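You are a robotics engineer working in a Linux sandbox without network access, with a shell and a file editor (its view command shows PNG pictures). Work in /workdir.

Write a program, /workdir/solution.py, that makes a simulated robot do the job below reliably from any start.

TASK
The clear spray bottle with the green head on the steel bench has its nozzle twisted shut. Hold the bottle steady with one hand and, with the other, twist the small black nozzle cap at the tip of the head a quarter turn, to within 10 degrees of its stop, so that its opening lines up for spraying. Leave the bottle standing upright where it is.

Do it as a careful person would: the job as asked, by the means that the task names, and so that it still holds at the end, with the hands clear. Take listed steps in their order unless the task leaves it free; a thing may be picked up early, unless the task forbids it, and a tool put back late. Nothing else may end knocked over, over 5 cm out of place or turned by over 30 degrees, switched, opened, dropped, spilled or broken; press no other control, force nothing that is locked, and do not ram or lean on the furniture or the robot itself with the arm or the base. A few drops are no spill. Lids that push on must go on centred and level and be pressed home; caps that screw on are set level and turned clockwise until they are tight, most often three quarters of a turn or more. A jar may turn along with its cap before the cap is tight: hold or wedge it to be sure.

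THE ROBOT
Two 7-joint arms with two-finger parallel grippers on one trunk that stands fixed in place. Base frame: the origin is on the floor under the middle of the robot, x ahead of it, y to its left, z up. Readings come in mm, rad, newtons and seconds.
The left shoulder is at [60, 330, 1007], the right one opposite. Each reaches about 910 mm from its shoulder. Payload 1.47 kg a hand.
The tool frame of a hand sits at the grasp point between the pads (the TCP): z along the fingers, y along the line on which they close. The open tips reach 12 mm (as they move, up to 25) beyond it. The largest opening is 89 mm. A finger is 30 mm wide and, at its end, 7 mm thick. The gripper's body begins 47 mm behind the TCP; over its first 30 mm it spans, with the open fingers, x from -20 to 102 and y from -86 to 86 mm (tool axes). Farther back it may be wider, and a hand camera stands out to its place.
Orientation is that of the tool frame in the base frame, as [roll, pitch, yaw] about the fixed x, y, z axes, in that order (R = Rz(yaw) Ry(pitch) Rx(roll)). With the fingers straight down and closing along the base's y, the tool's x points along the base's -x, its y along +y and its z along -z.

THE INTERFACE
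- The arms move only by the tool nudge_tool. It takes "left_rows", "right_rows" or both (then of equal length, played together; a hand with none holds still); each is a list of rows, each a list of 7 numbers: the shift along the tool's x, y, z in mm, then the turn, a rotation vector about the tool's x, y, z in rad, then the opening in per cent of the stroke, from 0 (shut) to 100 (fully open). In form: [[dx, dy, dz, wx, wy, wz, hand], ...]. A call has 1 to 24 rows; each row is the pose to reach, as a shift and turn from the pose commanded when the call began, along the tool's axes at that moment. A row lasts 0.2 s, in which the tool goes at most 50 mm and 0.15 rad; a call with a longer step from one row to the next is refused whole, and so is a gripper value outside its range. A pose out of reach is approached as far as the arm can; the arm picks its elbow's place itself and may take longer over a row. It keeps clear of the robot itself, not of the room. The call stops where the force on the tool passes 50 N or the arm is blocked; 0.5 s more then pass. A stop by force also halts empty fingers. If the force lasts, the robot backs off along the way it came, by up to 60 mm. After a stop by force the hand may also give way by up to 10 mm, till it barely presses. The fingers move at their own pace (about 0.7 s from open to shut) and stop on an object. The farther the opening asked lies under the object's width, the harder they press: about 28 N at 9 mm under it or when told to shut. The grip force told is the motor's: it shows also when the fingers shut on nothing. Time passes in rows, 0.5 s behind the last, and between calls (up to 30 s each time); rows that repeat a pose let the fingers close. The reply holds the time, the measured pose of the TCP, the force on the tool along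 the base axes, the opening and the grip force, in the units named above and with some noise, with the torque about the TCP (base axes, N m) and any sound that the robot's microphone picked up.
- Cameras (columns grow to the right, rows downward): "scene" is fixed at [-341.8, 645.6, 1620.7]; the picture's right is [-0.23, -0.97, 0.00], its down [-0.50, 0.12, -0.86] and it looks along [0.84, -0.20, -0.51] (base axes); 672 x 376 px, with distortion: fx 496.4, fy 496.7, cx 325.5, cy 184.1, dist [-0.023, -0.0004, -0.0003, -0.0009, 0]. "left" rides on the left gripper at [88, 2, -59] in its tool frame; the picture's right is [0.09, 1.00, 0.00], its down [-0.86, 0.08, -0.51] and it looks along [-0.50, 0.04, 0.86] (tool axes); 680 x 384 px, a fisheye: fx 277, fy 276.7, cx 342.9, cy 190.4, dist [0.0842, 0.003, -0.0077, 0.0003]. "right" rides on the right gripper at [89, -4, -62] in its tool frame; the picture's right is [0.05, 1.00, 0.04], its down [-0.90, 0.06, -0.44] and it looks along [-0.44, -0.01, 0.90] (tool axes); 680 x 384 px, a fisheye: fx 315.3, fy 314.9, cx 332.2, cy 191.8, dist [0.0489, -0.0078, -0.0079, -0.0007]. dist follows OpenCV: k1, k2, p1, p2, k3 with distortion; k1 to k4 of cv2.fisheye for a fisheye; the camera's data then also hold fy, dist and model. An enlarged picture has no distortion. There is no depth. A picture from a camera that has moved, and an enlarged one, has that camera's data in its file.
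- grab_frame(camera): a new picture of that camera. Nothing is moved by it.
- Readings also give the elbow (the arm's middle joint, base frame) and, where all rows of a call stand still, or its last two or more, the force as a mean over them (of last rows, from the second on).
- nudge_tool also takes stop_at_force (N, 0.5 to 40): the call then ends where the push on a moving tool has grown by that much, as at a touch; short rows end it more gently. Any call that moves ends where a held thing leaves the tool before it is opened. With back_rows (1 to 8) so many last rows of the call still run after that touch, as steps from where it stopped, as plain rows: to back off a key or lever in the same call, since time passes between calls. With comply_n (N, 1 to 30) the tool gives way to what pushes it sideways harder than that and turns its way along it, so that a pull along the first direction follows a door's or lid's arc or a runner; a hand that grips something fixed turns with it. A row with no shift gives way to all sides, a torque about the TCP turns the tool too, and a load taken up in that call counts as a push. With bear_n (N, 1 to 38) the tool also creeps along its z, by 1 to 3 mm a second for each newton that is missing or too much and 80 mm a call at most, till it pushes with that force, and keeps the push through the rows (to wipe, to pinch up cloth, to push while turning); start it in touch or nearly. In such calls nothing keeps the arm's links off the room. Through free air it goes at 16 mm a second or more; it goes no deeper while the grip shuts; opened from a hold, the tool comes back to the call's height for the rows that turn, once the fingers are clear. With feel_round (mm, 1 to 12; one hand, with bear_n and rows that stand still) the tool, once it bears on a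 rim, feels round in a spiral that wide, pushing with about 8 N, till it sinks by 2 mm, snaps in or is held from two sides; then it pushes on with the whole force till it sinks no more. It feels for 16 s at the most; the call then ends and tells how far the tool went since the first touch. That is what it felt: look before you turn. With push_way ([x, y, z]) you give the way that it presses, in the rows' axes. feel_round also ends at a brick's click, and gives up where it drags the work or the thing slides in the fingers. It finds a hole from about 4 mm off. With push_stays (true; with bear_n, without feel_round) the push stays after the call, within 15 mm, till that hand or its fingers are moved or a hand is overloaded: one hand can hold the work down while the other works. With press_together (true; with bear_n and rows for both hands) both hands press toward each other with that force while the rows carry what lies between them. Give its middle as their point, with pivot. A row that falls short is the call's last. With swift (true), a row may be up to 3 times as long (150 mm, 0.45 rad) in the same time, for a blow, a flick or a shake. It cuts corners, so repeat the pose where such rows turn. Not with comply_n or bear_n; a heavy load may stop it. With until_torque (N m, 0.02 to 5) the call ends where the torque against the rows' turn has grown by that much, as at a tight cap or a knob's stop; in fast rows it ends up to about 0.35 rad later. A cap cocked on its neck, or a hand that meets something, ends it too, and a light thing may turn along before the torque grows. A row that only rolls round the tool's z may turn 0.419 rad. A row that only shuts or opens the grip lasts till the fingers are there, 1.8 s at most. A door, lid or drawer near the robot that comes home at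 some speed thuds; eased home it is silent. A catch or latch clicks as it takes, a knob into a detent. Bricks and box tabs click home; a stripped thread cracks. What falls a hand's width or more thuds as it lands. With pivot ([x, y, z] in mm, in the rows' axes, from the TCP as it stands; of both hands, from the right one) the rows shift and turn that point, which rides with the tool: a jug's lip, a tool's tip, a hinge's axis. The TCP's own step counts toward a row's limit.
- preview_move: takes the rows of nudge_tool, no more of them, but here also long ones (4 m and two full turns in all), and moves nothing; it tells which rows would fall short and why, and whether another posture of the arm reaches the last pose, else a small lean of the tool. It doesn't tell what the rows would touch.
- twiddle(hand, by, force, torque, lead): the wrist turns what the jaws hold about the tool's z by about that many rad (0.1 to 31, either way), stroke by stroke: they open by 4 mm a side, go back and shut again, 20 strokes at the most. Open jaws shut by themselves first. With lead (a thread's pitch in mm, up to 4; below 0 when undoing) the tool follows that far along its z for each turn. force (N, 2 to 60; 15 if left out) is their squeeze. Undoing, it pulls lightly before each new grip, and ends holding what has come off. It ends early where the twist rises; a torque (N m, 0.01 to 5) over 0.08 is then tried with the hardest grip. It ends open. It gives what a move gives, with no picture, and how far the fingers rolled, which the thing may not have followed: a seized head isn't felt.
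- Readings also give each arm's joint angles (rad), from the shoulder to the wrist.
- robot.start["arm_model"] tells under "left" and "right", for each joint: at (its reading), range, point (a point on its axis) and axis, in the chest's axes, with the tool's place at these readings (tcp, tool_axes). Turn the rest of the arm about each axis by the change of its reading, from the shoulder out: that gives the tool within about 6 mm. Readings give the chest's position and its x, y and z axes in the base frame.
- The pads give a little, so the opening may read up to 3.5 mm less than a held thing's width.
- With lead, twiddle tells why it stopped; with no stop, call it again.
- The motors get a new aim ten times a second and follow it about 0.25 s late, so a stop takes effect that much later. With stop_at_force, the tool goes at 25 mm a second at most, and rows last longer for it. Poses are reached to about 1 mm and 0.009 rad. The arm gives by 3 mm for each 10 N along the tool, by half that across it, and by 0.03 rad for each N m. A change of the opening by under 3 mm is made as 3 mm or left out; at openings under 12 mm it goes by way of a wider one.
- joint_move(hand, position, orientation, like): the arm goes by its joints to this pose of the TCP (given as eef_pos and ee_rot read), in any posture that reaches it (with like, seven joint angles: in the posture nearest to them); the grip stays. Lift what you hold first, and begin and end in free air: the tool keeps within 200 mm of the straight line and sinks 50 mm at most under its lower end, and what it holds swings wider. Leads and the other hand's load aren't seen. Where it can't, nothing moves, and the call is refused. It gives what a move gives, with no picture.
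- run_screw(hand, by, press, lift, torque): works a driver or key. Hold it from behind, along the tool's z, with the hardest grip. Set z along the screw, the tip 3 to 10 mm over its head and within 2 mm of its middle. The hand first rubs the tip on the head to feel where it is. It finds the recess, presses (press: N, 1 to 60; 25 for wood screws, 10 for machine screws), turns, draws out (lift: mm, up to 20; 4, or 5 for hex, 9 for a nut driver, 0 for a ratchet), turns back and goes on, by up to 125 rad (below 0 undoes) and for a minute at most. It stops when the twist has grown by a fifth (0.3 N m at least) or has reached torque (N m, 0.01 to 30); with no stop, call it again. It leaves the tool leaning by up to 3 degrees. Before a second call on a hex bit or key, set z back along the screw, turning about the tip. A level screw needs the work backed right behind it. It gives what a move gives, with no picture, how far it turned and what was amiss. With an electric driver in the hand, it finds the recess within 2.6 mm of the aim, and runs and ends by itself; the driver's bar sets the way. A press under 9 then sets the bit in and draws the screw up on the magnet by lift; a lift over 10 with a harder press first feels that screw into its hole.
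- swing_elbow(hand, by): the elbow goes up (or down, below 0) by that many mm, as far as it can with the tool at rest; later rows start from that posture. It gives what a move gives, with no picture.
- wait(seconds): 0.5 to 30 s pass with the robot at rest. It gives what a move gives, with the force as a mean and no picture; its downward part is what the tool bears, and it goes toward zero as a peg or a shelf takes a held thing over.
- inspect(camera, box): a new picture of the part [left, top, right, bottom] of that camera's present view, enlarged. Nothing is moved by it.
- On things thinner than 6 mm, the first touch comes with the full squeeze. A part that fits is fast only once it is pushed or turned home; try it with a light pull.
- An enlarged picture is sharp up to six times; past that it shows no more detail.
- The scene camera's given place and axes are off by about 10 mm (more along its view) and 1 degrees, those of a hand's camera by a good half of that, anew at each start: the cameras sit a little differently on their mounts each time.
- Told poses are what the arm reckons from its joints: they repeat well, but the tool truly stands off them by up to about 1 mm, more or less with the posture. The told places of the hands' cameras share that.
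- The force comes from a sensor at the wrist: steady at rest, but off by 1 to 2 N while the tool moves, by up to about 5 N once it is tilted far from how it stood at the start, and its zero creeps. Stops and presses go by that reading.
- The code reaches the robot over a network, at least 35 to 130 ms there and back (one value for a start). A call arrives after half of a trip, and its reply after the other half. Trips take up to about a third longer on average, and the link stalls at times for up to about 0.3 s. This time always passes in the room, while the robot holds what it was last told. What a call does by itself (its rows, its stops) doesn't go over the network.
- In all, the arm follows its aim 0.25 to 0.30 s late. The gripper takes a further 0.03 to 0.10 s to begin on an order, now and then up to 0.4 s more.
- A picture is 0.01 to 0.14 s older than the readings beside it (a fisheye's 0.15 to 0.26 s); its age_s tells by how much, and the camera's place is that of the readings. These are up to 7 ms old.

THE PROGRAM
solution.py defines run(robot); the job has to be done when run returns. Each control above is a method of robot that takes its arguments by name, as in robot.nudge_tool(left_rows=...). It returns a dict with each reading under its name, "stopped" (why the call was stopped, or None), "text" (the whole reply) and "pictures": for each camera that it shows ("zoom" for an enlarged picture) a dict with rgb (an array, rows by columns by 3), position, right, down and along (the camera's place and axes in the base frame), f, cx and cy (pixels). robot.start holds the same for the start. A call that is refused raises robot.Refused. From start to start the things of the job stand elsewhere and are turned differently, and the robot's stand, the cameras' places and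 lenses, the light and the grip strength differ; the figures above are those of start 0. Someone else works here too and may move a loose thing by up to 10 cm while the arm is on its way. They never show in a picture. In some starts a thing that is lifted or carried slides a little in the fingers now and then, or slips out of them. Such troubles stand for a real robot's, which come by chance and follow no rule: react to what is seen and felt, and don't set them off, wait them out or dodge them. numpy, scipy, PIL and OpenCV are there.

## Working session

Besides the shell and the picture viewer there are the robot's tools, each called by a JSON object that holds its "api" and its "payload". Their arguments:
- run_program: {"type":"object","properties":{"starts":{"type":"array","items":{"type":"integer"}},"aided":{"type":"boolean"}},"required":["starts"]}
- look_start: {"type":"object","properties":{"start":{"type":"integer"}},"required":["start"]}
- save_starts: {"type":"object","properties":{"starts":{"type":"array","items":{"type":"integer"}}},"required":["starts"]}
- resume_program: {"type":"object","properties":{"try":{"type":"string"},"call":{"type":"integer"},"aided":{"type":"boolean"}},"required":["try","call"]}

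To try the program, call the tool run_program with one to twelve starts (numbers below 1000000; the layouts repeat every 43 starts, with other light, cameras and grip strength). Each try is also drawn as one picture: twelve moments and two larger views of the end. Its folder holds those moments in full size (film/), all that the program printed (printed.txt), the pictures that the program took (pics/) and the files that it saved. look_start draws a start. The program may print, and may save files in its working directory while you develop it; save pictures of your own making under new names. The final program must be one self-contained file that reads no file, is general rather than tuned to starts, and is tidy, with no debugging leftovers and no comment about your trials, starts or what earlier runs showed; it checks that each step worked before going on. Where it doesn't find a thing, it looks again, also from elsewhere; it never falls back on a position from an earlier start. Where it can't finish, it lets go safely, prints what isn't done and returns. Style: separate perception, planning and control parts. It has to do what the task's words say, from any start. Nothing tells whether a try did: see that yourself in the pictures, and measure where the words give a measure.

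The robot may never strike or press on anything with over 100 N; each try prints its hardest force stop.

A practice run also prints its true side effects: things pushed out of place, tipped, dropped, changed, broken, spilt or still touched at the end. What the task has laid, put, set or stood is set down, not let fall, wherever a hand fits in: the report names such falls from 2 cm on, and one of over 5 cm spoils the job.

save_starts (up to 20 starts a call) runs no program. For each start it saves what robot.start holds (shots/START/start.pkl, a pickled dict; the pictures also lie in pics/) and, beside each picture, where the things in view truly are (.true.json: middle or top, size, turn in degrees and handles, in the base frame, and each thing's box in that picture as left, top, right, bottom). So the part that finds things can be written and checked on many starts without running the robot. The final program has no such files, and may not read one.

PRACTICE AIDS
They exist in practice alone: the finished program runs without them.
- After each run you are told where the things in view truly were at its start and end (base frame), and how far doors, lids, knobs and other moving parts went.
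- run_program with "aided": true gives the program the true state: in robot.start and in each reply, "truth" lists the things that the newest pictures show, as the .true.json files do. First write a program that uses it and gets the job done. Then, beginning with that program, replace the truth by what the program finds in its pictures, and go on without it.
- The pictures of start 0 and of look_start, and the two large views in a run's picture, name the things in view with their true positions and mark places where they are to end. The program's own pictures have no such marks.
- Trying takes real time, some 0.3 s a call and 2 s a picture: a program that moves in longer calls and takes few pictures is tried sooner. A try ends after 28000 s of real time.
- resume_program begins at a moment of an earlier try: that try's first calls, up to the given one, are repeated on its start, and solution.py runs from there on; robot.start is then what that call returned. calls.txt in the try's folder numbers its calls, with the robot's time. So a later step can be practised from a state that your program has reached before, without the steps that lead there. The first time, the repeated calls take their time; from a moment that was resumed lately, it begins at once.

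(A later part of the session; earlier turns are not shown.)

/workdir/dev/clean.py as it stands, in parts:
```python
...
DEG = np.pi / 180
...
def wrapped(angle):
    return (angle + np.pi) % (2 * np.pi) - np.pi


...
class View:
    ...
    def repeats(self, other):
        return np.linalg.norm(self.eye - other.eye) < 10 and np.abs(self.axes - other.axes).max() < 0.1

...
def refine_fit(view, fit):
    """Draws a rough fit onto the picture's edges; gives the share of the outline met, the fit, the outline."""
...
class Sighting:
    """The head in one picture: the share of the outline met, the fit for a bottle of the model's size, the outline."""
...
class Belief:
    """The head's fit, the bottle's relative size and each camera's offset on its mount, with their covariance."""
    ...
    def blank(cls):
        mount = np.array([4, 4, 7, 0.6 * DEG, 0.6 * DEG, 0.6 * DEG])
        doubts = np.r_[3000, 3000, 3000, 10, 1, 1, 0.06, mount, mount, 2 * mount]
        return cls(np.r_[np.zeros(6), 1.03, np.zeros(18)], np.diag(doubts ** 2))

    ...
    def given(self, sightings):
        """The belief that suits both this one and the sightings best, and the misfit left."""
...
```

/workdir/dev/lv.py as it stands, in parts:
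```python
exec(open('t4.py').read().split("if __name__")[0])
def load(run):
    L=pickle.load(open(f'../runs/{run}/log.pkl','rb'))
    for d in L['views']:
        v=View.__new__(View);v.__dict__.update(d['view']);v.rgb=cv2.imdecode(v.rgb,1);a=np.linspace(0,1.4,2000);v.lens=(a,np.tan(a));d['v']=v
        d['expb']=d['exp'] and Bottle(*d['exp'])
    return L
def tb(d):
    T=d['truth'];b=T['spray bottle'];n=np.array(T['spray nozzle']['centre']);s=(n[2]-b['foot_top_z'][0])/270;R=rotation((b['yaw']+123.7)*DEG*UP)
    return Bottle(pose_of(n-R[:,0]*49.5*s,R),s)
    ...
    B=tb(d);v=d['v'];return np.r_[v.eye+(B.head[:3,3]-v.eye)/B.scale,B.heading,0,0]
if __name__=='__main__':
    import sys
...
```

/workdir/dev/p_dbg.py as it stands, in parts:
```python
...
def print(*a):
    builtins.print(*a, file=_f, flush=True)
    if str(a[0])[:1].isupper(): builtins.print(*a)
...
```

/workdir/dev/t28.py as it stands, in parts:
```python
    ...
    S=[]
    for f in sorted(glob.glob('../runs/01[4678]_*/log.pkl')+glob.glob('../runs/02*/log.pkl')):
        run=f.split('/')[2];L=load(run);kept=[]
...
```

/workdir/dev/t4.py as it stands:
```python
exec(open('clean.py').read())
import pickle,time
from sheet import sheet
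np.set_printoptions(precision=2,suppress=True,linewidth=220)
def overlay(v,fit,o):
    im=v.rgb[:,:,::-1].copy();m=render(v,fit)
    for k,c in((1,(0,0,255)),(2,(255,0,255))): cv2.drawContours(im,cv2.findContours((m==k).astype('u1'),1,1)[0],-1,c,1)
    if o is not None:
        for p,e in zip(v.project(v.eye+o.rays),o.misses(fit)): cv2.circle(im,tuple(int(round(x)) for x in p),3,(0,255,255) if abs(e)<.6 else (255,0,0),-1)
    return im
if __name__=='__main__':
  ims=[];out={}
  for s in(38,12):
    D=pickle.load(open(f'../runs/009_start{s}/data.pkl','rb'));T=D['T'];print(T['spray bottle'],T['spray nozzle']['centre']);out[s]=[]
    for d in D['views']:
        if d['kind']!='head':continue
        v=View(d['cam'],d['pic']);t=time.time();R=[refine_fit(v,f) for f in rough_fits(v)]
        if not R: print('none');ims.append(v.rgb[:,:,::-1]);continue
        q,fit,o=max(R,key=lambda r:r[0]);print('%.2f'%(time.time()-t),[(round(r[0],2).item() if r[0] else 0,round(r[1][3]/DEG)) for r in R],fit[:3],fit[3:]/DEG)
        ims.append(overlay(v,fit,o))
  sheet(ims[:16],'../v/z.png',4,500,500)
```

```bash
cd /workdir/dev; cat > t31.py <<'E'
exec(open('lv.py').read().split("\nif __name__")[0])
import glob,os
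def sightings(run):
    L=load(run);n=(L.get('forgets') or [len(L['views'])])[0];S=[];T=None
    for d in L['views'][:n]:
        v=d['v']
        if d['fit'] is None or any(v.repeats(s.outline.view) for s in S) or not d.get('truth') or 'spray nozzle' not in d['truth']: continue
        s=Sighting(*refine_fit(v,d['fit']));T=tb(d)
        if s.share>.87 and abs(wrapped(s.fit[3]-T.heading))<.1: v.rgb=None;S.append(s)
    return S,T
if __name__=='__main__':
    out={}
    for f in sorted(glob.glob('../runs/01[4678]_*/log.pkl')+glob.glob('../runs/02[013679]*/log.pkl')):
        run=f.split('/')[2]
        try: out[run]=sightings(run)
        except Exception as e: print(run,'fail',e)
    pickle.dump(out,open('sight.pkl','wb'))
E
time python3 t31.py; cat > t32.py <<'E'
exec(open('lv.py').read().split("\nif __name__")[0])
D=pickle.load(open('sight.pkl','rb'));M=[]
for run,(S,T) in D.items():
    if len(S)<3: continue
    m=np.array([15,15,15,3*DEG,3*DEG,3*DEG]);B=Belief(np.r_[T.head[:3,3],T.heading,0,0,T.scale,np.zeros(18)],np.diag(np.r_[.8,.8,.8,.5*DEG,.001,.001,.004,m,m,m]**2))
    b,mis=B.given(S);x=b.values[7:].reshape(3,6)/[1,1,1,DEG,DEG,DEG];M+=[x[0],x[1]]
    b2,mis2=Belief.blank().given(S)
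    print(run.ljust(14),len(S),'%5.1f'%mis,np.round(x[0],1),np.round(x[1],1),'| blank %.0f'%mis2,np.round(b2.values[:3]-T.head[:3,3],1),'%.3f'%(b2.values[6]/T.scale))
M=np.array(M);print(M.mean(0),M.std(0),np.abs(M).max(0))
E
python3 t32.py
```

```text
014_start44    4   8.1 [-6.3 -5.1  2.2 -0.1  0.8 -0.5] [ 4.4 -8.5  5.4  0.1 -0.3  0.3] | blank 10 [ 3.1  0.4 -1. ] 1.014
014_start45    4   5.5 [ 4.3  3.1 -3.6 -0.   0.3 -0.5] [ 0.6 -3.7 10.9  0.1 -0.6 -0.2] | blank 9 [ 0.2 -1.2  0.5] 1.003
014_start46    4   2.2 [-3.5  2.8  6.9 -0.6  0.4 -0. ] [-3.9  0.3 -4.5  0.1  0.4  0.3] | blank 6 [-0.7  0.3  0.5] 1.002
014_start48    6  10.2 [-3.4  4.8  3.  -0.3  0.1  0.2] [-10.6   7.8  10.6   0.9   0.1   0.3] | blank 16 [ 0.1  0.8 -0.4] 1.008
014_start55    6   6.1 [ 3.2  2.9  2.6 -0.3  0.1 -0.1] [ 0.  -4.9 12.1 -0.6 -0.3 -0.2] | blank 7 [ 1.  -1.9  0.4] 1.006
014_start76    4   3.5 [ 6.4  1.1  2.6 -0.5 -0.4  0.5] [-4.7  1.6 -2.  -0.2 -0.1 -0.6] | blank 7 [0.8 0.2 1.2] 0.992
016_start43    11  15.1 [-1.5 -0.4 -9.7 -0.2  0.1  0. ] [ 2.2 -2.1 14.7 -0.3 -0.4 -0.6] | blank 22 [-0.1 -1.3  0.7] 1.003
016_start44    4   7.5 [-6.6 -4.   1.6 -0.   0.8 -0.6] [ 3.6 -6.8  4.7  0.2 -0.2  0.3] | blank 9 [ 2.1  0.2 -0.7] 1.010
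016_start45    4   4.9 [ 4.1  2.4 -3.  -0.2  0.3 -0.3] [ 0.3 -5.1 10.6 -0.1 -0.6 -0.1] | blank 9 [ 1.1 -0.8  0.2] 1.005
016_start47    7   8.3 [-0.2  4.  12.   0.2 -0.1  0.1] [  1.3   0.4 -10.3  -0.2   0.1   0.2] | blank 13 [-0.5 -0.2  0.4] 1.005
016_start49    4   3.1 [-4.7 -0.6  8.  -0.6  0.1  0.4] [-2.4 -2.4  6.  -0.5 -0.5  1.1] | blank 9 [0.7 1.2 0.2] 1.003
016_start50    5  11.7 [-3.3  0.4 -9.6 -0.4  0.1 -0. ] [ 13.2 -12.9   3.6  -0.7  -0.6   0.4] | blank 19 [ 2.2 -1.9 -1.5] 1.008
017_start49    4   3.2 [-5.1 -1.  10.  -0.6  0.1  0.5] [-1.4 -3.6  4.5 -0.6 -0.6  1. ] | blank 8 [ 1.2  1.4 -0.3] 1.003
017_start51    6   5.4 [-2.5 -3.2 -4.9  0.7 -0.5 -0.6] [-5.5 -3.3  4.5 -0.5  0.3  0.2] | blank 13 [-0.  -0.   0.8] 0.996
018_start47    5   6.5 [ 2.5 -2.8 13.7 -0.4 -0.3 -0. ] [ 0.9  2.2 -6.4  0.1  0.1  0.1] | blank 10 [-0.1 -0.3  0.7] 1.004
018_start49    4   3.4 [-5.1 -0.9 10.3 -0.7  0.1  0.5] [-1.6 -3.3  4.6 -0.6 -0.6  1. ] | blank 8 [ 1.2  1.5 -0.3] 1.003
018_start52    4   6.7 [-0.2 -0.3  9.9 -0.4  0.   0.7] [ -2.5   3.2 -12.3   0.5  -0.7   0.5] | blank 5 [ 2.8  0.3 -0.3] 0.997
018_start53    4  24.8 [ 4.4 -3.5  1.4  0.1 -0.5 -0.6] [-9.5  1.4 -1.8  0.2  0.2  0.8] | blank 19 [-3.5  2.7  1.6] 0.986
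018_start54    4   3.6 [-1.5  1.3 -2.3 -0.3  0.1  0.2] [-5.9  4.2 -2.   0.1  0.2 -0.1] | blank 4 [-1.4  0.3  0.5] 1.002
018_start56    4   2.7 [4.2 2.6 0.  0.1 0.2 0. ] [ 2.7  2.8 -0.2 -0.4 -0.4  0.2] | blank 6 [0.3 0.1 0.1] 1.007
018_start57    3   2.5 [ 0.6  3.5  3.1  0.4  0.2 -0. ] [-3.7 -5.4 -4.1  0.2 -0.6 -0.1] | blank 5 [ 2.3 -0.9 -0. ] 1.003
018_start58    5   7.9 [-6.7 -9.7  5.4 -1.1  0.4 -0.1] [-2.2  2.5 -3.4  0.1  0.5  0.1] | blank 9 [1.8 2.6 0.1] 0.998
018_start59    4  13.6 [ 3.8  6.6 -9.1  0.1 -1.   0.1] [-7.2 -5.9 -6.1 -1.4  0.8 -0.8] | blank 15 [-2.5 -2.8  3.3] 0.974
018_start60    7  14.7 [ -4.2 -10.7  -2.7  -0.5   0.7   0.1] [ 4.6 -1.1  0.7 -0.1 -1.   0.4] | blank 19 [1.2 0.9 0.4] 1.001
018_start61    4   8.5 [-8.  -8.3 -7.1 -0.3 -0.2  0.2] [ 1.2 -1.4 -0.8  0.1  0.2  0.9] | blank 11 [-2.9 -0.9  0.7] 1.006
018_start62    4   3.6 [ 0.   1.8  9.2  0.9 -0.4 -0.1] [ 3.   1.4  7.5 -0.4  0.6 -0.1] | blank 5 [-3.8 -0.8 -0.6] 1.013
020_start49    3   3.1 [-1.3  1.1  1.9 -0.5 -0.1  0.1] [-2.  -1.6  4.9 -0.4 -0.5  0.9] | blank 6 [-3.2 -2.4  3.7] 1.000
020_start60    4   5.3 [-6.  -5.3 -4.4  0.   0.8 -0.2] [ 1.4  0.6 -2.   0.1 -0.4  0.6] | blank 7 [ 2.6  1.3 -0.9] 1.002
020_start63    4   5.4 [-7.3 -5.6 -5.6  0.1  0.9  0.4] [ 1.4 -2.5 -9.6  0.2 -0.4 -0. ] | blank 8 [ 4.6  1.  -2.3] 0.994
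020_start64    4   6.0 [ 4.  -1.9 -9.3  0.5  0.   0.3] [-0.1  1.7 15.9  0.2 -0.6  0.4] | blank 9 [ 0.8 -1.3  2.3] 1.011
020_start65    8  14.1 [-2.  -3.1  3.3  0.   1.9 -0.6] [-3.4  1.3 -3.  -0.2 -0.5  0.3] | blank 24 [-0.7 -0.5  0.8] 0.999
020_start66    4   5.3 [ 5.3  1.6 -3.3  0.1 -1.3 -0.8] [-1.7  2.3  2.7 -0.4  0.9 -0.9] | blank 6 [-3.9 -1.8  2.3] 1.006
020_start67    4   8.0 [ 0.7  1.6 -4.2 -0.1  0.  -0.1] [ 5.  14.1  0.9  0.9 -0.3  1.5] | blank 12 [-0.1  1.5  1.4] 1.007
020_start68    3   2.7 [-4.8 -2.4  2.  -0.4  0.4 -0.1] [ 2.7  1.7 -1.2 -0.5  0.1 -0.2] | blank 6 [-2.2  0.4  0.8] 0.988
020_start69    4   3.0 [ 0.6  3.  -2.8  0.  -0.6  0.4] [-0.4  0.1  0.8  0.1  0.  -0.2] | blank 4 [-0.8 -0.3  0.3] 1.003
020_start70    4   3.8 [ 0.2  4.9  2.5 -0.3 -0.8 -0.1] [-0.8  1.9  1.2  0.  -0.8 -0.7] | blank 8 [ 0.5 -1.6 -0.3] 1.010
020_start71    4   7.7 [-0.  -2.9 -8.1 -0.6 -0.2  0.4] [-13.1  -0.1  -0.1   0.2   1.1  -0.7] | blank 8 [ 2.6 -1.4  0.6] 1.003
020_start72    4  10.3 [-5.1  4.9  3.8  0.3 -0.4 -0.3] [-7.  -7.   1.   0.2  0.1 -0.4] | blank 13 [ 1.7 -0.  -0.8] 1.014
021_start65    7  11.0 [ 0.   0.1  3.8  0.3  1.7 -0.7] [-1.5  0.7 -2.2 -0.2 -0.7  0.3] | blank 19 [0.9 0.2 0.6] 0.999
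021_start73    4   5.2 [-3.6 -3.1 -0.4 -0.7 -0.4  0.2] [-2.5  4.6  6.4  0.6 -0.6  0.3] | blank 8 [ 3.1 -0.8 -0.4] 1.011
021_start74    7  83.3 [-1.2  6.3  7.5  0.7 -0.1 -0.5] [14.7 -4.   3.3  0.  -1.4  0.9] | blank 69 [-1.5  0.2  3.2] 0.995
021_start75    4   3.5 [-4.1  5.3  4.4 -0.3  0.7 -0.1] [-0.1  0.6 -0.2 -0.5  0.3  0.3] | blank 8 [ 0.7  0.9 -0.5] 1.000
021_start77    4   4.8 [-9.4  1.6 -6.5 -0.   0.6  0.8] [-1.   2.  -3.6  0.7  0.   0.2] | blank 6 [ 0.3  1.5 -0.8] 1.000
021_start78    3   2.7 [ 0.2 -1.  -2.  -0.3  0.7  0. ] [ 1.1 -1.5  0.6 -0.3 -0.1  0.3] | blank 4 [ 6.1  0.2 -1.7] 1.013
021_start79    4   4.2 [-4.8 -3.5 -5.6 -0.2  0.1  0.6] [ 2.6  1.  -0.2  0.2 -0.5  0.6] | blank 5 [1.9 0.4 0.4] 1.011
021_start80    4  16.4 [-13.5  -0.8  -7.8   0.5   1.   -0.7] [ -2.6   2.4 -12.1   0.6   1.    0.3] | blank 17 [-3.  -1.  -1.2] 0.972
021_start81    4   6.5 [ 0.8  5.7  9.5  0.  -0.3 -0.1] [ 2.2  1.3  5.8 -0.4 -0.8  0.1] | blank 7 [-2.2 -1.7  0.4] 1.005
021_start82    4   4.4 [ 6.3  3.5  2.8  0.5 -0.1  0.4] [-5.8 -2.5 -1.5  0.1  0.2 -0.2] | blank 5 [-1.6 -1.6  1.9] 0.990
021_start83    4   5.2 [-2.1 -9.3 -3.3 -0.8  0.   0.4] [-2.   1.  10.  -0.1  0.   0.8] | blank 6 [1.8 0.5 1.9] 1.007
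021_start84    3   5.6 [ 1.6 -2.3 -1.7  0.6  0.2 -0.5] [ 3.3  5.6 15.8  0.3 -0.5  0.1] | blank 9 [ 0.3 -0.2  0.1] 1.027
023_start103   5   4.3 [-6.4 -2.6  3.5 -0.2  0.4  0. ] [-1.4  1.7  0.  -0.2 -0.6  0.2] | blank 8 [ 0.4  1.  -1. ] 1.005
023_start105   4   3.5 [ 0.1 -4.2  3.3 -0.3  0.1  0.1] [ 1.6  1.2  0.2  0.3 -1.  -0.6] | blank 5 [ 1.2 -1.5 -1.7] 1.011
023_start108   4   2.6 [ 0.3  3.3  4.9  0.  -0.1  0.2] [-2.  -3.1 -3.5 -0.7  0.3  0.4] | blank 4 [-0.8  0.   0.3] 0.995
023_start113   4   3.3 [-0.1  2.1  2.3 -0.4 -0.5 -0.2] [ 4.9 -0.5 12.4  0.3  0.5 -0.1] | blank 9 [ 0.9 -0.9  0. ] 1.015
023_start129   7  23.6 [ 1.3  5.9 19.3  0.1  0.2  0. ] [-10.9  -6.6   5.1  -0.2   0.2  -1.8] | blank 28 [-0.8  1.9  0.9] 1.008
023_start146   4   5.4 [ 3.8 -0.4 -0.4 -0.3  0.3 -0.3] [-0.7  0.2 -0.7 -0.6 -0.5  0.8] | blank 7 [2.  2.8 1.7] 0.996
023_start151   3   2.7 [ 0.3  2.8 -5.3 -0.3 -0.5 -0.3] [-0.3 -2.  -1.  -0.1  0.   0.6] | blank 4 [-4.5 -0.5  3.1] 0.975
023_start189   5   7.1 [ 0.3 -0.1  2.5  0.2  0.4 -0. ] [ 2.6  2.4  5.6 -0.4 -0.4  0.2] | blank 10 [ 0.1  0.3 -0. ] 1.002
023_start86    7  12.0 [-3.3 -3.9 -4.9  0.2  0.1 -0.3] [-2.6 -1.1  0.7 -0.3 -0.3 -0.7] | blank 13 [-0.7 -0.9  1.4] 1.003
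023_start90    5   8.2 [ 3.7  4.   4.4 -0.  -0.6  0.3] [-7.2 -1.  19.7  0.1 -0.2  0.2] | blank 19 [-0.6 -0.8  0.6] 1.002
023_start92    5  15.5 [-0.1  1.4 17.   0.6  0.6  0.7] [-6.8  2.9  1.5 -0.1  0.2  0.9] | blank 24 [ 6.3  2.1 -2.5] 1.015
023_start93    4   4.7 [-3.9 -0.4 -2.3 -0.2  0.1  0.4] [ 3.9  3.9  8.5 -0.  -0.4  0.1] | blank 6 [-2.   0.5 -0.2] 1.010
026_start129   5   5.0 [-4.8  1.8  4.2 -0.2  0.7  0.5] [-9.7 14.9  0.2  0.9  0.2  0.1] | blank 7 [-2.8 -5.   3.6] 1.001
026_start172   7  16.5 [-3.   2.8 -3.5  0.2  0.   0.8] [-1.9 -2.5 -1.4  0.  -0.4  0.1] | blank 12 [-1.6 -0.5  2.1] 0.977
026_start176   5   4.4 [-6.1  4.2 -4.4  0.1  0.5 -0.1] [ 2.5 -4.2  1.2 -0.7  0.1  0.4] | blank 6 [-1.8 -0.1 -0.4] 1.012
026_start179   4   4.5 [ 4.1  2.5  7.8 -0.1 -0.4 -0.4] [-2.6  4.2 -7.3  0.4  0.7 -0.4] | blank 7 [-1.2 -0.8  2.7] 0.999
026_start191   4   3.4 [-7.7  2.6  4.7  0.4  0.5 -0.4] [-0.5  2.7 -1.5  0.5 -0.4  0.2] | blank 5 [-0.2  0.8 -1.9] 0.997
026_start195   3   4.0 [-1.4  1.2  0.3  0.  -0.2 -0.2] [ 3.3 -2.4  8.4 -0.8 -0.4  0.6] | blank 4 [-5.2  1.   3.5] 1.007
026_start200   5   9.5 [-1.   6.   6.  -0.  -0.7  0.3] [ 1.   0.7 -7.5  0.3 -0.2  0.7] | blank 10 [ 0.3 -2.4  0.8] 1.002
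026_start211   4   4.1 [-4.6 -0.9  8.8  0.   0.4 -0.2] [ 0.5  2.6 12.1 -0.  -0.6  0.8] | blank 9 [0.6 0.3 1. ] 1.000
026_start215   5   9.7 [ 3.5  8.6  8.3  0.7 -0.2 -0.5] [-12.8 -19.3  -3.   -1.9   0.7  -0.7] | blank 7 [ 6.5 10.6 -2.8] 1.023
026_start258   7  11.9 [-0.   0.1  1.8  0.8 -0.9  0.3] [-1.5  2.2 -4.4 -0.2  0.3  0.4] | blank 12 [-0.8  1.8  1.2] 0.999
026_start301   8  15.5 [ 0.4 -1.5  4.1  0.2  0.9  0.4] [12.7 -4.7  5.  -0.5 -0.2  0.7] | blank 20 [ 1.  -1.2 -0. ] 1.001
026_start344   6  10.5 [ 5.4  0.3  3.9 -0.6  0.2  0.7] [-0.3  2.   1.6  0.3 -0.4  0.1] | blank 15 [ 0.1  0.2 -0.1] 1.016
027_start129   8  16.1 [ 1.4  7.2 20.6  0.2  0.3 -0.3] [-4.7  6.1  0.5  0.5 -0.1 -0.8] | blank 18 [-2.6 -3.9  2.4] 1.012
027_start172   7  10.2 [-4.5  6.1 -1.5  0.5  0.2 -0.6] [-0.3 -2.2 -0.4  0.  -0.5  0. ] | blank 10 [-0.9  1.7  0.8] 0.994
027_start179   4   4.2 [ 2.7  2.9  9.  -0.1 -0.3 -0.4] [-2.3  3.2 -8.7  0.3  0.8 -0.4] | blank 7 [-0.5 -0.6  2.5] 1.001
027_start222   4   4.3 [ 1.6 -3.2 -0.   0.3  0.1 -0.2] [-1.3 -8.  -9.2  0.2 -0.2  0.3] | blank 8 [ 1.7 -0.8 -0.2] 1.005
027_start232   5  10.6 [ 1.5  3.6 10.7 -0.1  0.1  0.9] [ 4.4 -0.3  8.4  0.5 -0.6  0.3] | blank 12 [ 1.3 -1.2  0.5] 0.995
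027_start237   4   4.0 [-4.7  2.2  6.2  0.3  0.6  0.8] [-4.8  2.5  7.  -0.4  0.9  0.7] | blank 5 [-2.3  2.2  2.6] 0.997
027_start238   5   5.9 [-1.1  1.1 16.7  0.4 -0.6  0.1] [-2.3  0.3 -0.9 -0.2 -0.2 -0.1] | blank 10 [-1.7  0.4  0.3] 1.011
027_start242   4   3.0 [-0.6  0.7  7.1 -0.4 -0.2  0.3] [-0.6  7.3 -1.3  1.2 -0.1  0.1] | blank 6 [-0.3  1.  -0.2] 1.015
027_start387   6   7.9 [-3.8 -1.2  4.9 -0.4  0.3 -0.1] [-17.8   5.1   2.7  -0.    0.6   0. ] | blank 15 [0.1 0.  0.9] 1.018
027_start430   7   7.3 [-1.7  0.2 -2.1  0.1 -0.1  0.5] [-8.5 -3.7 -1.6  0.1  1.2 -0.3] | blank 9 [ 1.1  6.  -2. ] 1.005
027_start473   7   6.6 [2.9 1.3 4.  0.1 0.4 0.5] [ 4.7 -3.5 -0.3  0.5 -0.4  1.1] | blank 11 [ 0.  -1.   0.2] 0.993
027_start516   6   7.7 [ 1.5  2.5  9.6  0.2 -0.3 -0.1] [-3.2  1.6 -2.  -0.5  0.2 -0.1] | blank 8 [0.4 1.6 1.1] 1.015
029_start1040  6   8.2 [ 1.2  4.8 -4.8  0.1 -0.4  1.2] [ 1.2 -2.4  6.6 -0.  -0.8  0.4] | blank 14 [-0.3 -0.4  0.7] 0.998
[-1.11  0.17  1.87 -0.04 -0.02  0.1 ] [4.59 4.32 6.48 0.43 0.53 0.48] [17.76 19.34 20.57  1.91  1.93  1.77]
real	0m44.792s
user	0m42.363s
sys	0m1.811s
```

```bash
cd /workdir/dev && cat mk.sh && cat p_head.py && cat p_eyes.py
```

```text
#!/bin/bash
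cd /workdir/dev; cat p_head.py p_perc.py p_eyes.py p_plan.py p_ctl.py > clean.py
if [ "$1" = clean ]; then cp clean.py ../solution.py; else cat clean.py p_dbg.py > ../solution.py; fi
python3 -c "import runpy;runpy.run_path('/workdir/solution.py')"
"""Twist the nozzle cap of a spray bottle open while the other hand holds the bottle.

Lengths are in mm and angles in rad, in the robot's base frame unless told otherwise.
A pose is a 4 x 4 matrix.
"""
from dataclasses import dataclass, replace
from itertools import product

import cv2
import numpy as np
from scipy.ndimage import gaussian_filter1d
from scipy.optimize import least_squares
from scipy.spatial.distance import cdist
from scipy.spatial.transform import Rotation, Slerp

DEG = np.pi / 180
UP = np.array([0.0, 0.0, 1.0])
HANDS = ("left", "right")
CAMERAS = HANDS + ("scene",)
OTHER = {"left": "right", "right": "left"}
SIDE = {"left": 1, "right": -1}


class Trouble(Exception):
    """A step did not work."""


# ---------------------------------------------------------------------------------------------
# Geometry
# ---------------------------------------------------------------------------------------------

def unit(vectors):
    return vectors / np.linalg.norm(vectors, axis=-1, keepdims=True)


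def wrapped(angle):
    return (angle + np.pi) % (2 * np.pi) - np.pi


def rotation(vector):
    return Rotation.from_rotvec(vector).as_matrix()


def turn_vector(axes):
    return Rotation.from_matrix(axes).as_rotvec()


def pose_of(position, axes):
    pose = np.tile(np.eye(4), np.shape(axes)[:-2] + (1, 1))
    pose[..., :3, :3], pose[..., :3, 3] = axes, position
    return pose


def tool_pose(reading, hand):
    return pose_of(reading[f"{hand}_eef_pos"], Rotation.from_euler("xyz", reading[f"{hand}_ee_rot"]).as_matrix())


def pointing(position, heading, dip, roll):
    """The pose whose z has this heading and dip; at roll 0 its x (a hand's camera) is on top."""
    ahead = np.array([[0.0, 0.0, 1.0], [0.0, -1.0, 0.0], [1.0, 0.0, 0.0]])
    return pose_of(position, rotation(heading * UP) @ rotation([0, dip, 0]) @ ahead @ rotation(roll * UP))


def advanced(pose, distance=0.0, roll=0.0):
    """The pose moved along, and rolled about, its own z."""
    return pose @ pose_of(distance * UP, rotation(roll * UP))


def raised(pose, height):
    return pose_of(pose[:3, 3] + height * UP, pose[:3, :3])


def apart(first, second):
    """The distance and the angle between two poses."""
    step = np.linalg.inv(first) @ second
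    return np.linalg.norm(step[:3, 3]), np.linalg.norm(turn_vector(step[:3, :3]))


def alike(first, second, distance, angle):
    return all(np.less(apart(first, second), (distance, angle)))


def roll_between(first, second):
    return turn_vector(first[:3, :3].T @ second[:3, :3])[2]


def interpolate(poses, knots, at):
    """Poses on the straight ways between the given ones, which lie at the knots."""
    poses = np.asarray(poses)
    positions = np.column_stack([np.interp(at, knots, poses[:, i, 3]) for i in range(3)])
    return pose_of(positions, Slerp(knots, Rotation.from_matrix(poses[:, :3, :3]))(at).as_matrix())




@dataclass
class Sighting:
    """The head in one picture: the share of the outline met, the fit for a bottle of the model's size, the outline."""
    share: float
    fit: np.ndarray
    outline: Outline

    def place(self, scale):
        eye = self.outline.view.eye
        return eye + (self.fit[:3] - eye) * scale


def find_head(view, expected):
    """The sighting of the head in an enlarged picture, or None. A fit that points the expected way is preferred."""
    def merit(sighting):
        return sighting.share + 0.1 * (expected is not None and abs(wrapped(sighting.fit[3] - expected.heading)) < 0.15)

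    fits = rough_fits(view)
    if expected is not None:
        fits.append(np.r_[view.eye + (expected.head[:3, 3] - view.eye) / expected.scale, expected.heading, 0, 0])
    sightings = (Sighting(*refine_fit(view, fit)) for fit in fits)
    upright = (sighting for sighting in sightings if np.linalg.norm(sighting.fit[4:]) < 8 * DEG)
    return max((sighting for sighting in upright if merit(sighting) > 0.78), key=merit, default=None)


@dataclass
class Belief:
    """The head's fit, the bottle's relative size and each camera's offset on its mount, with their covariance."""
    values: np.ndarray
    covariance: np.ndarray

    @classmethod
    def blank(cls):
        mount = np.array([4, 4, 7, 0.6 * DEG, 0.6 * DEG, 0.6 * DEG])
        doubts = np.r_[3000, 3000, 3000, 10, 1, 1, 0.06, mount, mount, 2 * mount]
        return cls(np.r_[np.zeros(6), 1.03, np.zeros(18)], np.diag(doubts ** 2))

    @property
    def bottle(self):
        return Bottle(pose_of(self.values[:3], head_axes(self.values)), self.values[6])

    @property
    def doubt(self):
        return np.sqrt(np.trace(self.covariance[:3, :3]))

    def moved(self, doubt, shift=(0, 0), turn=0):
        """The belief once the bottle has moved on the bench, by amounts known to about doubt mm and degrees."""
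        change, doubts = np.zeros((2, len(self.values)))
        change[:4], doubts[:6] = [*shift[:2], 0, turn], [doubt, doubt, 1.5, doubt * DEG, 1, 1]
        return Belief(self.values + change, self.covariance + np.diag(doubts ** 2))

    def given(self, sightings):
        """The belief that suits both this one and the sightings best, and the misfit left."""
        kept = [np.abs(sighting.outline.misses(sighting.fit)) < 0.8 for sighting in sightings]
        weights = np.linalg.inv(np.linalg.cholesky(self.covariance))

        def misses(x, sighting, keep):
            view = sighting.outline.view
            found = sighting.outline.misses(x[:6], x[6], x[7:].reshape(-1, 6)[CAMERAS.index(view.camera)])[keep]
            noise = 0.4 + np.linalg.norm(sighting.fit[:3] - view.eye) / 1500
            # Blur swells a whole outline, and neighbouring rays err alike.
            return (found - 0.7 * found.mean()) / noise * np.sqrt(12 / len(found))

        def residuals(x):
            return np.concatenate([*(misses(x, *pair) for pair in zip(sightings, kept)),
                                   x[4:6] / DEG, weights @ (x - self.values)])

        guess = np.r_[sightings[-1].place(self.values[6]), sightings[-1].fit[3:], self.values[6:]]
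        guess[3] = self.values[3] + wrapped(guess[3] - self.values[3])
        best = least_squares(residuals, guess, x_scale="jac")
        return Belief(best.x, np.linalg.inv(best.jac.T @ best.jac)), 2 * best.cost


class Tracker:
    """Joins the sightings made since the bottle last moved with what was believed before them."""
    MISFIT_PER_SIGHTING = 30

    def __init__(self):
        self.bottle = None
        self.restart(Belief.blank())

    def restart(self, belief):
        self.earlier, self.belief, self.sightings, self.misfit = belief, belief, [], 0.0

    def note_move(self, doubt, shift=(0, 0), turn=0):
        self.restart(self.belief.moved(doubt, shift, turn))
        self.bottle = self.belief.bottle

    def join(self, sighting):
        """Takes the sighting in if it agrees with the others, and tells whether it does."""
        belief, misfit = self.earlier.given(self.sightings + [sighting])
        if misfit > self.misfit + self.MISFIT_PER_SIGHTING:
            return False
        if not any(sighting.outline.view.repeats(other.outline.view) for other in self.sightings):
            self.sightings.append(sighting)
            self.belief, self.bottle, self.misfit = belief, belief.bottle, misfit
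        return True

    def follow(self, sighting):
        """As join; but if a clear sighting disagrees, the bottle has moved, or was mistaken altogether."""
        if sighting.share < 0.87:
            return self.bottle is not None and self.join(sighting)
        if self.join(sighting):
            return True
        for belief in (self.belief.moved(100), Belief.blank()):
            if belief.given([sighting])[1] < self.MISFIT_PER_SIGHTING:
                self.restart(belief)
                return self.join(sighting)
        return False


def likely_spots(frame, expected):
    """Places in a whole picture that may show the head, as (pixel, radius), the likeliest first."""
    spots = []
    for threshold in (3.0, 1.8):
        for patch in green_patches(frame.rgb, threshold, 15):
            pixel, radius = centroid(patch), 1.9 * np.sqrt(patch.sum())
            compact = max(cv2.boundingRect(patch.astype(np.uint8))[2:]) < 1.4 * radius < 300
            if compact and all(np.linalg.norm(pixel - known) > 0.4 * size for known, size in spots):
                spots.append((pixel, radius))
    if expected is None:
        return spots[:5]
    middle = expected.point(12, 0, -12)
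    pixel, radius = frame.project(middle), 75 * frame.focal[0] / np.linalg.norm(middle - frame.eye)
    offsets = [np.linalg.norm(spot[0] - pixel) / radius for spot in spots]
    nearby = [spots[i] for i in np.argsort(offsets) if 0.2 < offsets[i] < 2.2]
    in_view = np.all((pixel > 0) & (pixel < frame.rgb.shape[1::-1]))
    return [(pixel, radius)] * int(in_view) + nearby[:2]


class Eyes:
    """Takes the pictures, and knows where each hand's camera sits on its tool."""

    def __init__(self, robot):
        self.robot = robot
        self.mounts = {}
        for hand in HANDS:
            view = View(hand, robot.start["pictures"][hand])
            self.mounts[hand] = np.linalg.inv(tool_pose(robot.start, hand)) @ pose_of(view.eye, view.axes)

    def frame(self, camera):
        return View(camera, self.robot.grab_frame(camera=camera)["pictures"][camera])

    def enlarge(self, frame, pixel, radius):
        size = np.array(frame.rgb.shape[1::-1])
        radius = int(np.clip(radius, 14, size[1] / 2 - 1))
        middle = np.clip(pixel, radius, size - radius - 1).astype(int)
        box = np.r_[middle - radius, middle + radius].tolist()
        return View(frame.camera, self.robot.inspect(camera=frame.camera, box=box)["pictures"]["zoom"])

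    def sight(self, camera, expected=None):
        """Looks for the head where it is expected, then at the green spots in the picture."""
        frame = self.frame(camera)
        for pixel, radius in likely_spots(frame, expected):
            sighting = find_head(self.enlarge(frame, pixel, radius), expected)
            if sighting:
                return sighting
        return None


class BareBench:
    """A plan of the bench round the bottle. Bare is what some picture shows joined to the foot by no edge."""
    CELL, REACH, FOOT = 4, 560, 70

    def __init__(self, frames, bottle):
        steps = np.arange(-self.REACH, self.REACH + 1, self.CELL)
        self.cells = np.stack(np.meshgrid(steps, steps, [0]), -1)[:, :, 0]
        foot = np.linalg.norm(self.cells, axis=2) < self.FOOT * bottle.scale
        self.bare = foot.copy()
        for frame in frames:
            shades = np.log(cv2.GaussianBlur(frame.rgb.astype(np.float32), (0, 0), 1.2) + 20)
            edges = cv2.morphologyEx(shades, cv2.MORPH_GRADIENT, np.ones((5, 5))).max(2)
            pixels = frame.project(bottle.foot + self.cells).astype(np.float32)
            plain = cv2.remap(edges, pixels, None, cv2.INTER_LINEAR, borderValue=1) < 0.13
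            _, regions = cv2.connectedComponents(cv2.morphologyEx(np.uint8(plain), cv2.MORPH_OPEN, np.ones((7, 7))))
            self.bare |= np.isin(regions, regions[foot]) & (regions > 0)

    def is_clear(self, shift):
        """Whether the bottle stays on bare bench all along this shift."""
        way = np.linspace(0 * shift, shift, 20)
        return cdist(way, self.cells[~self.bare]).min() > 55
```

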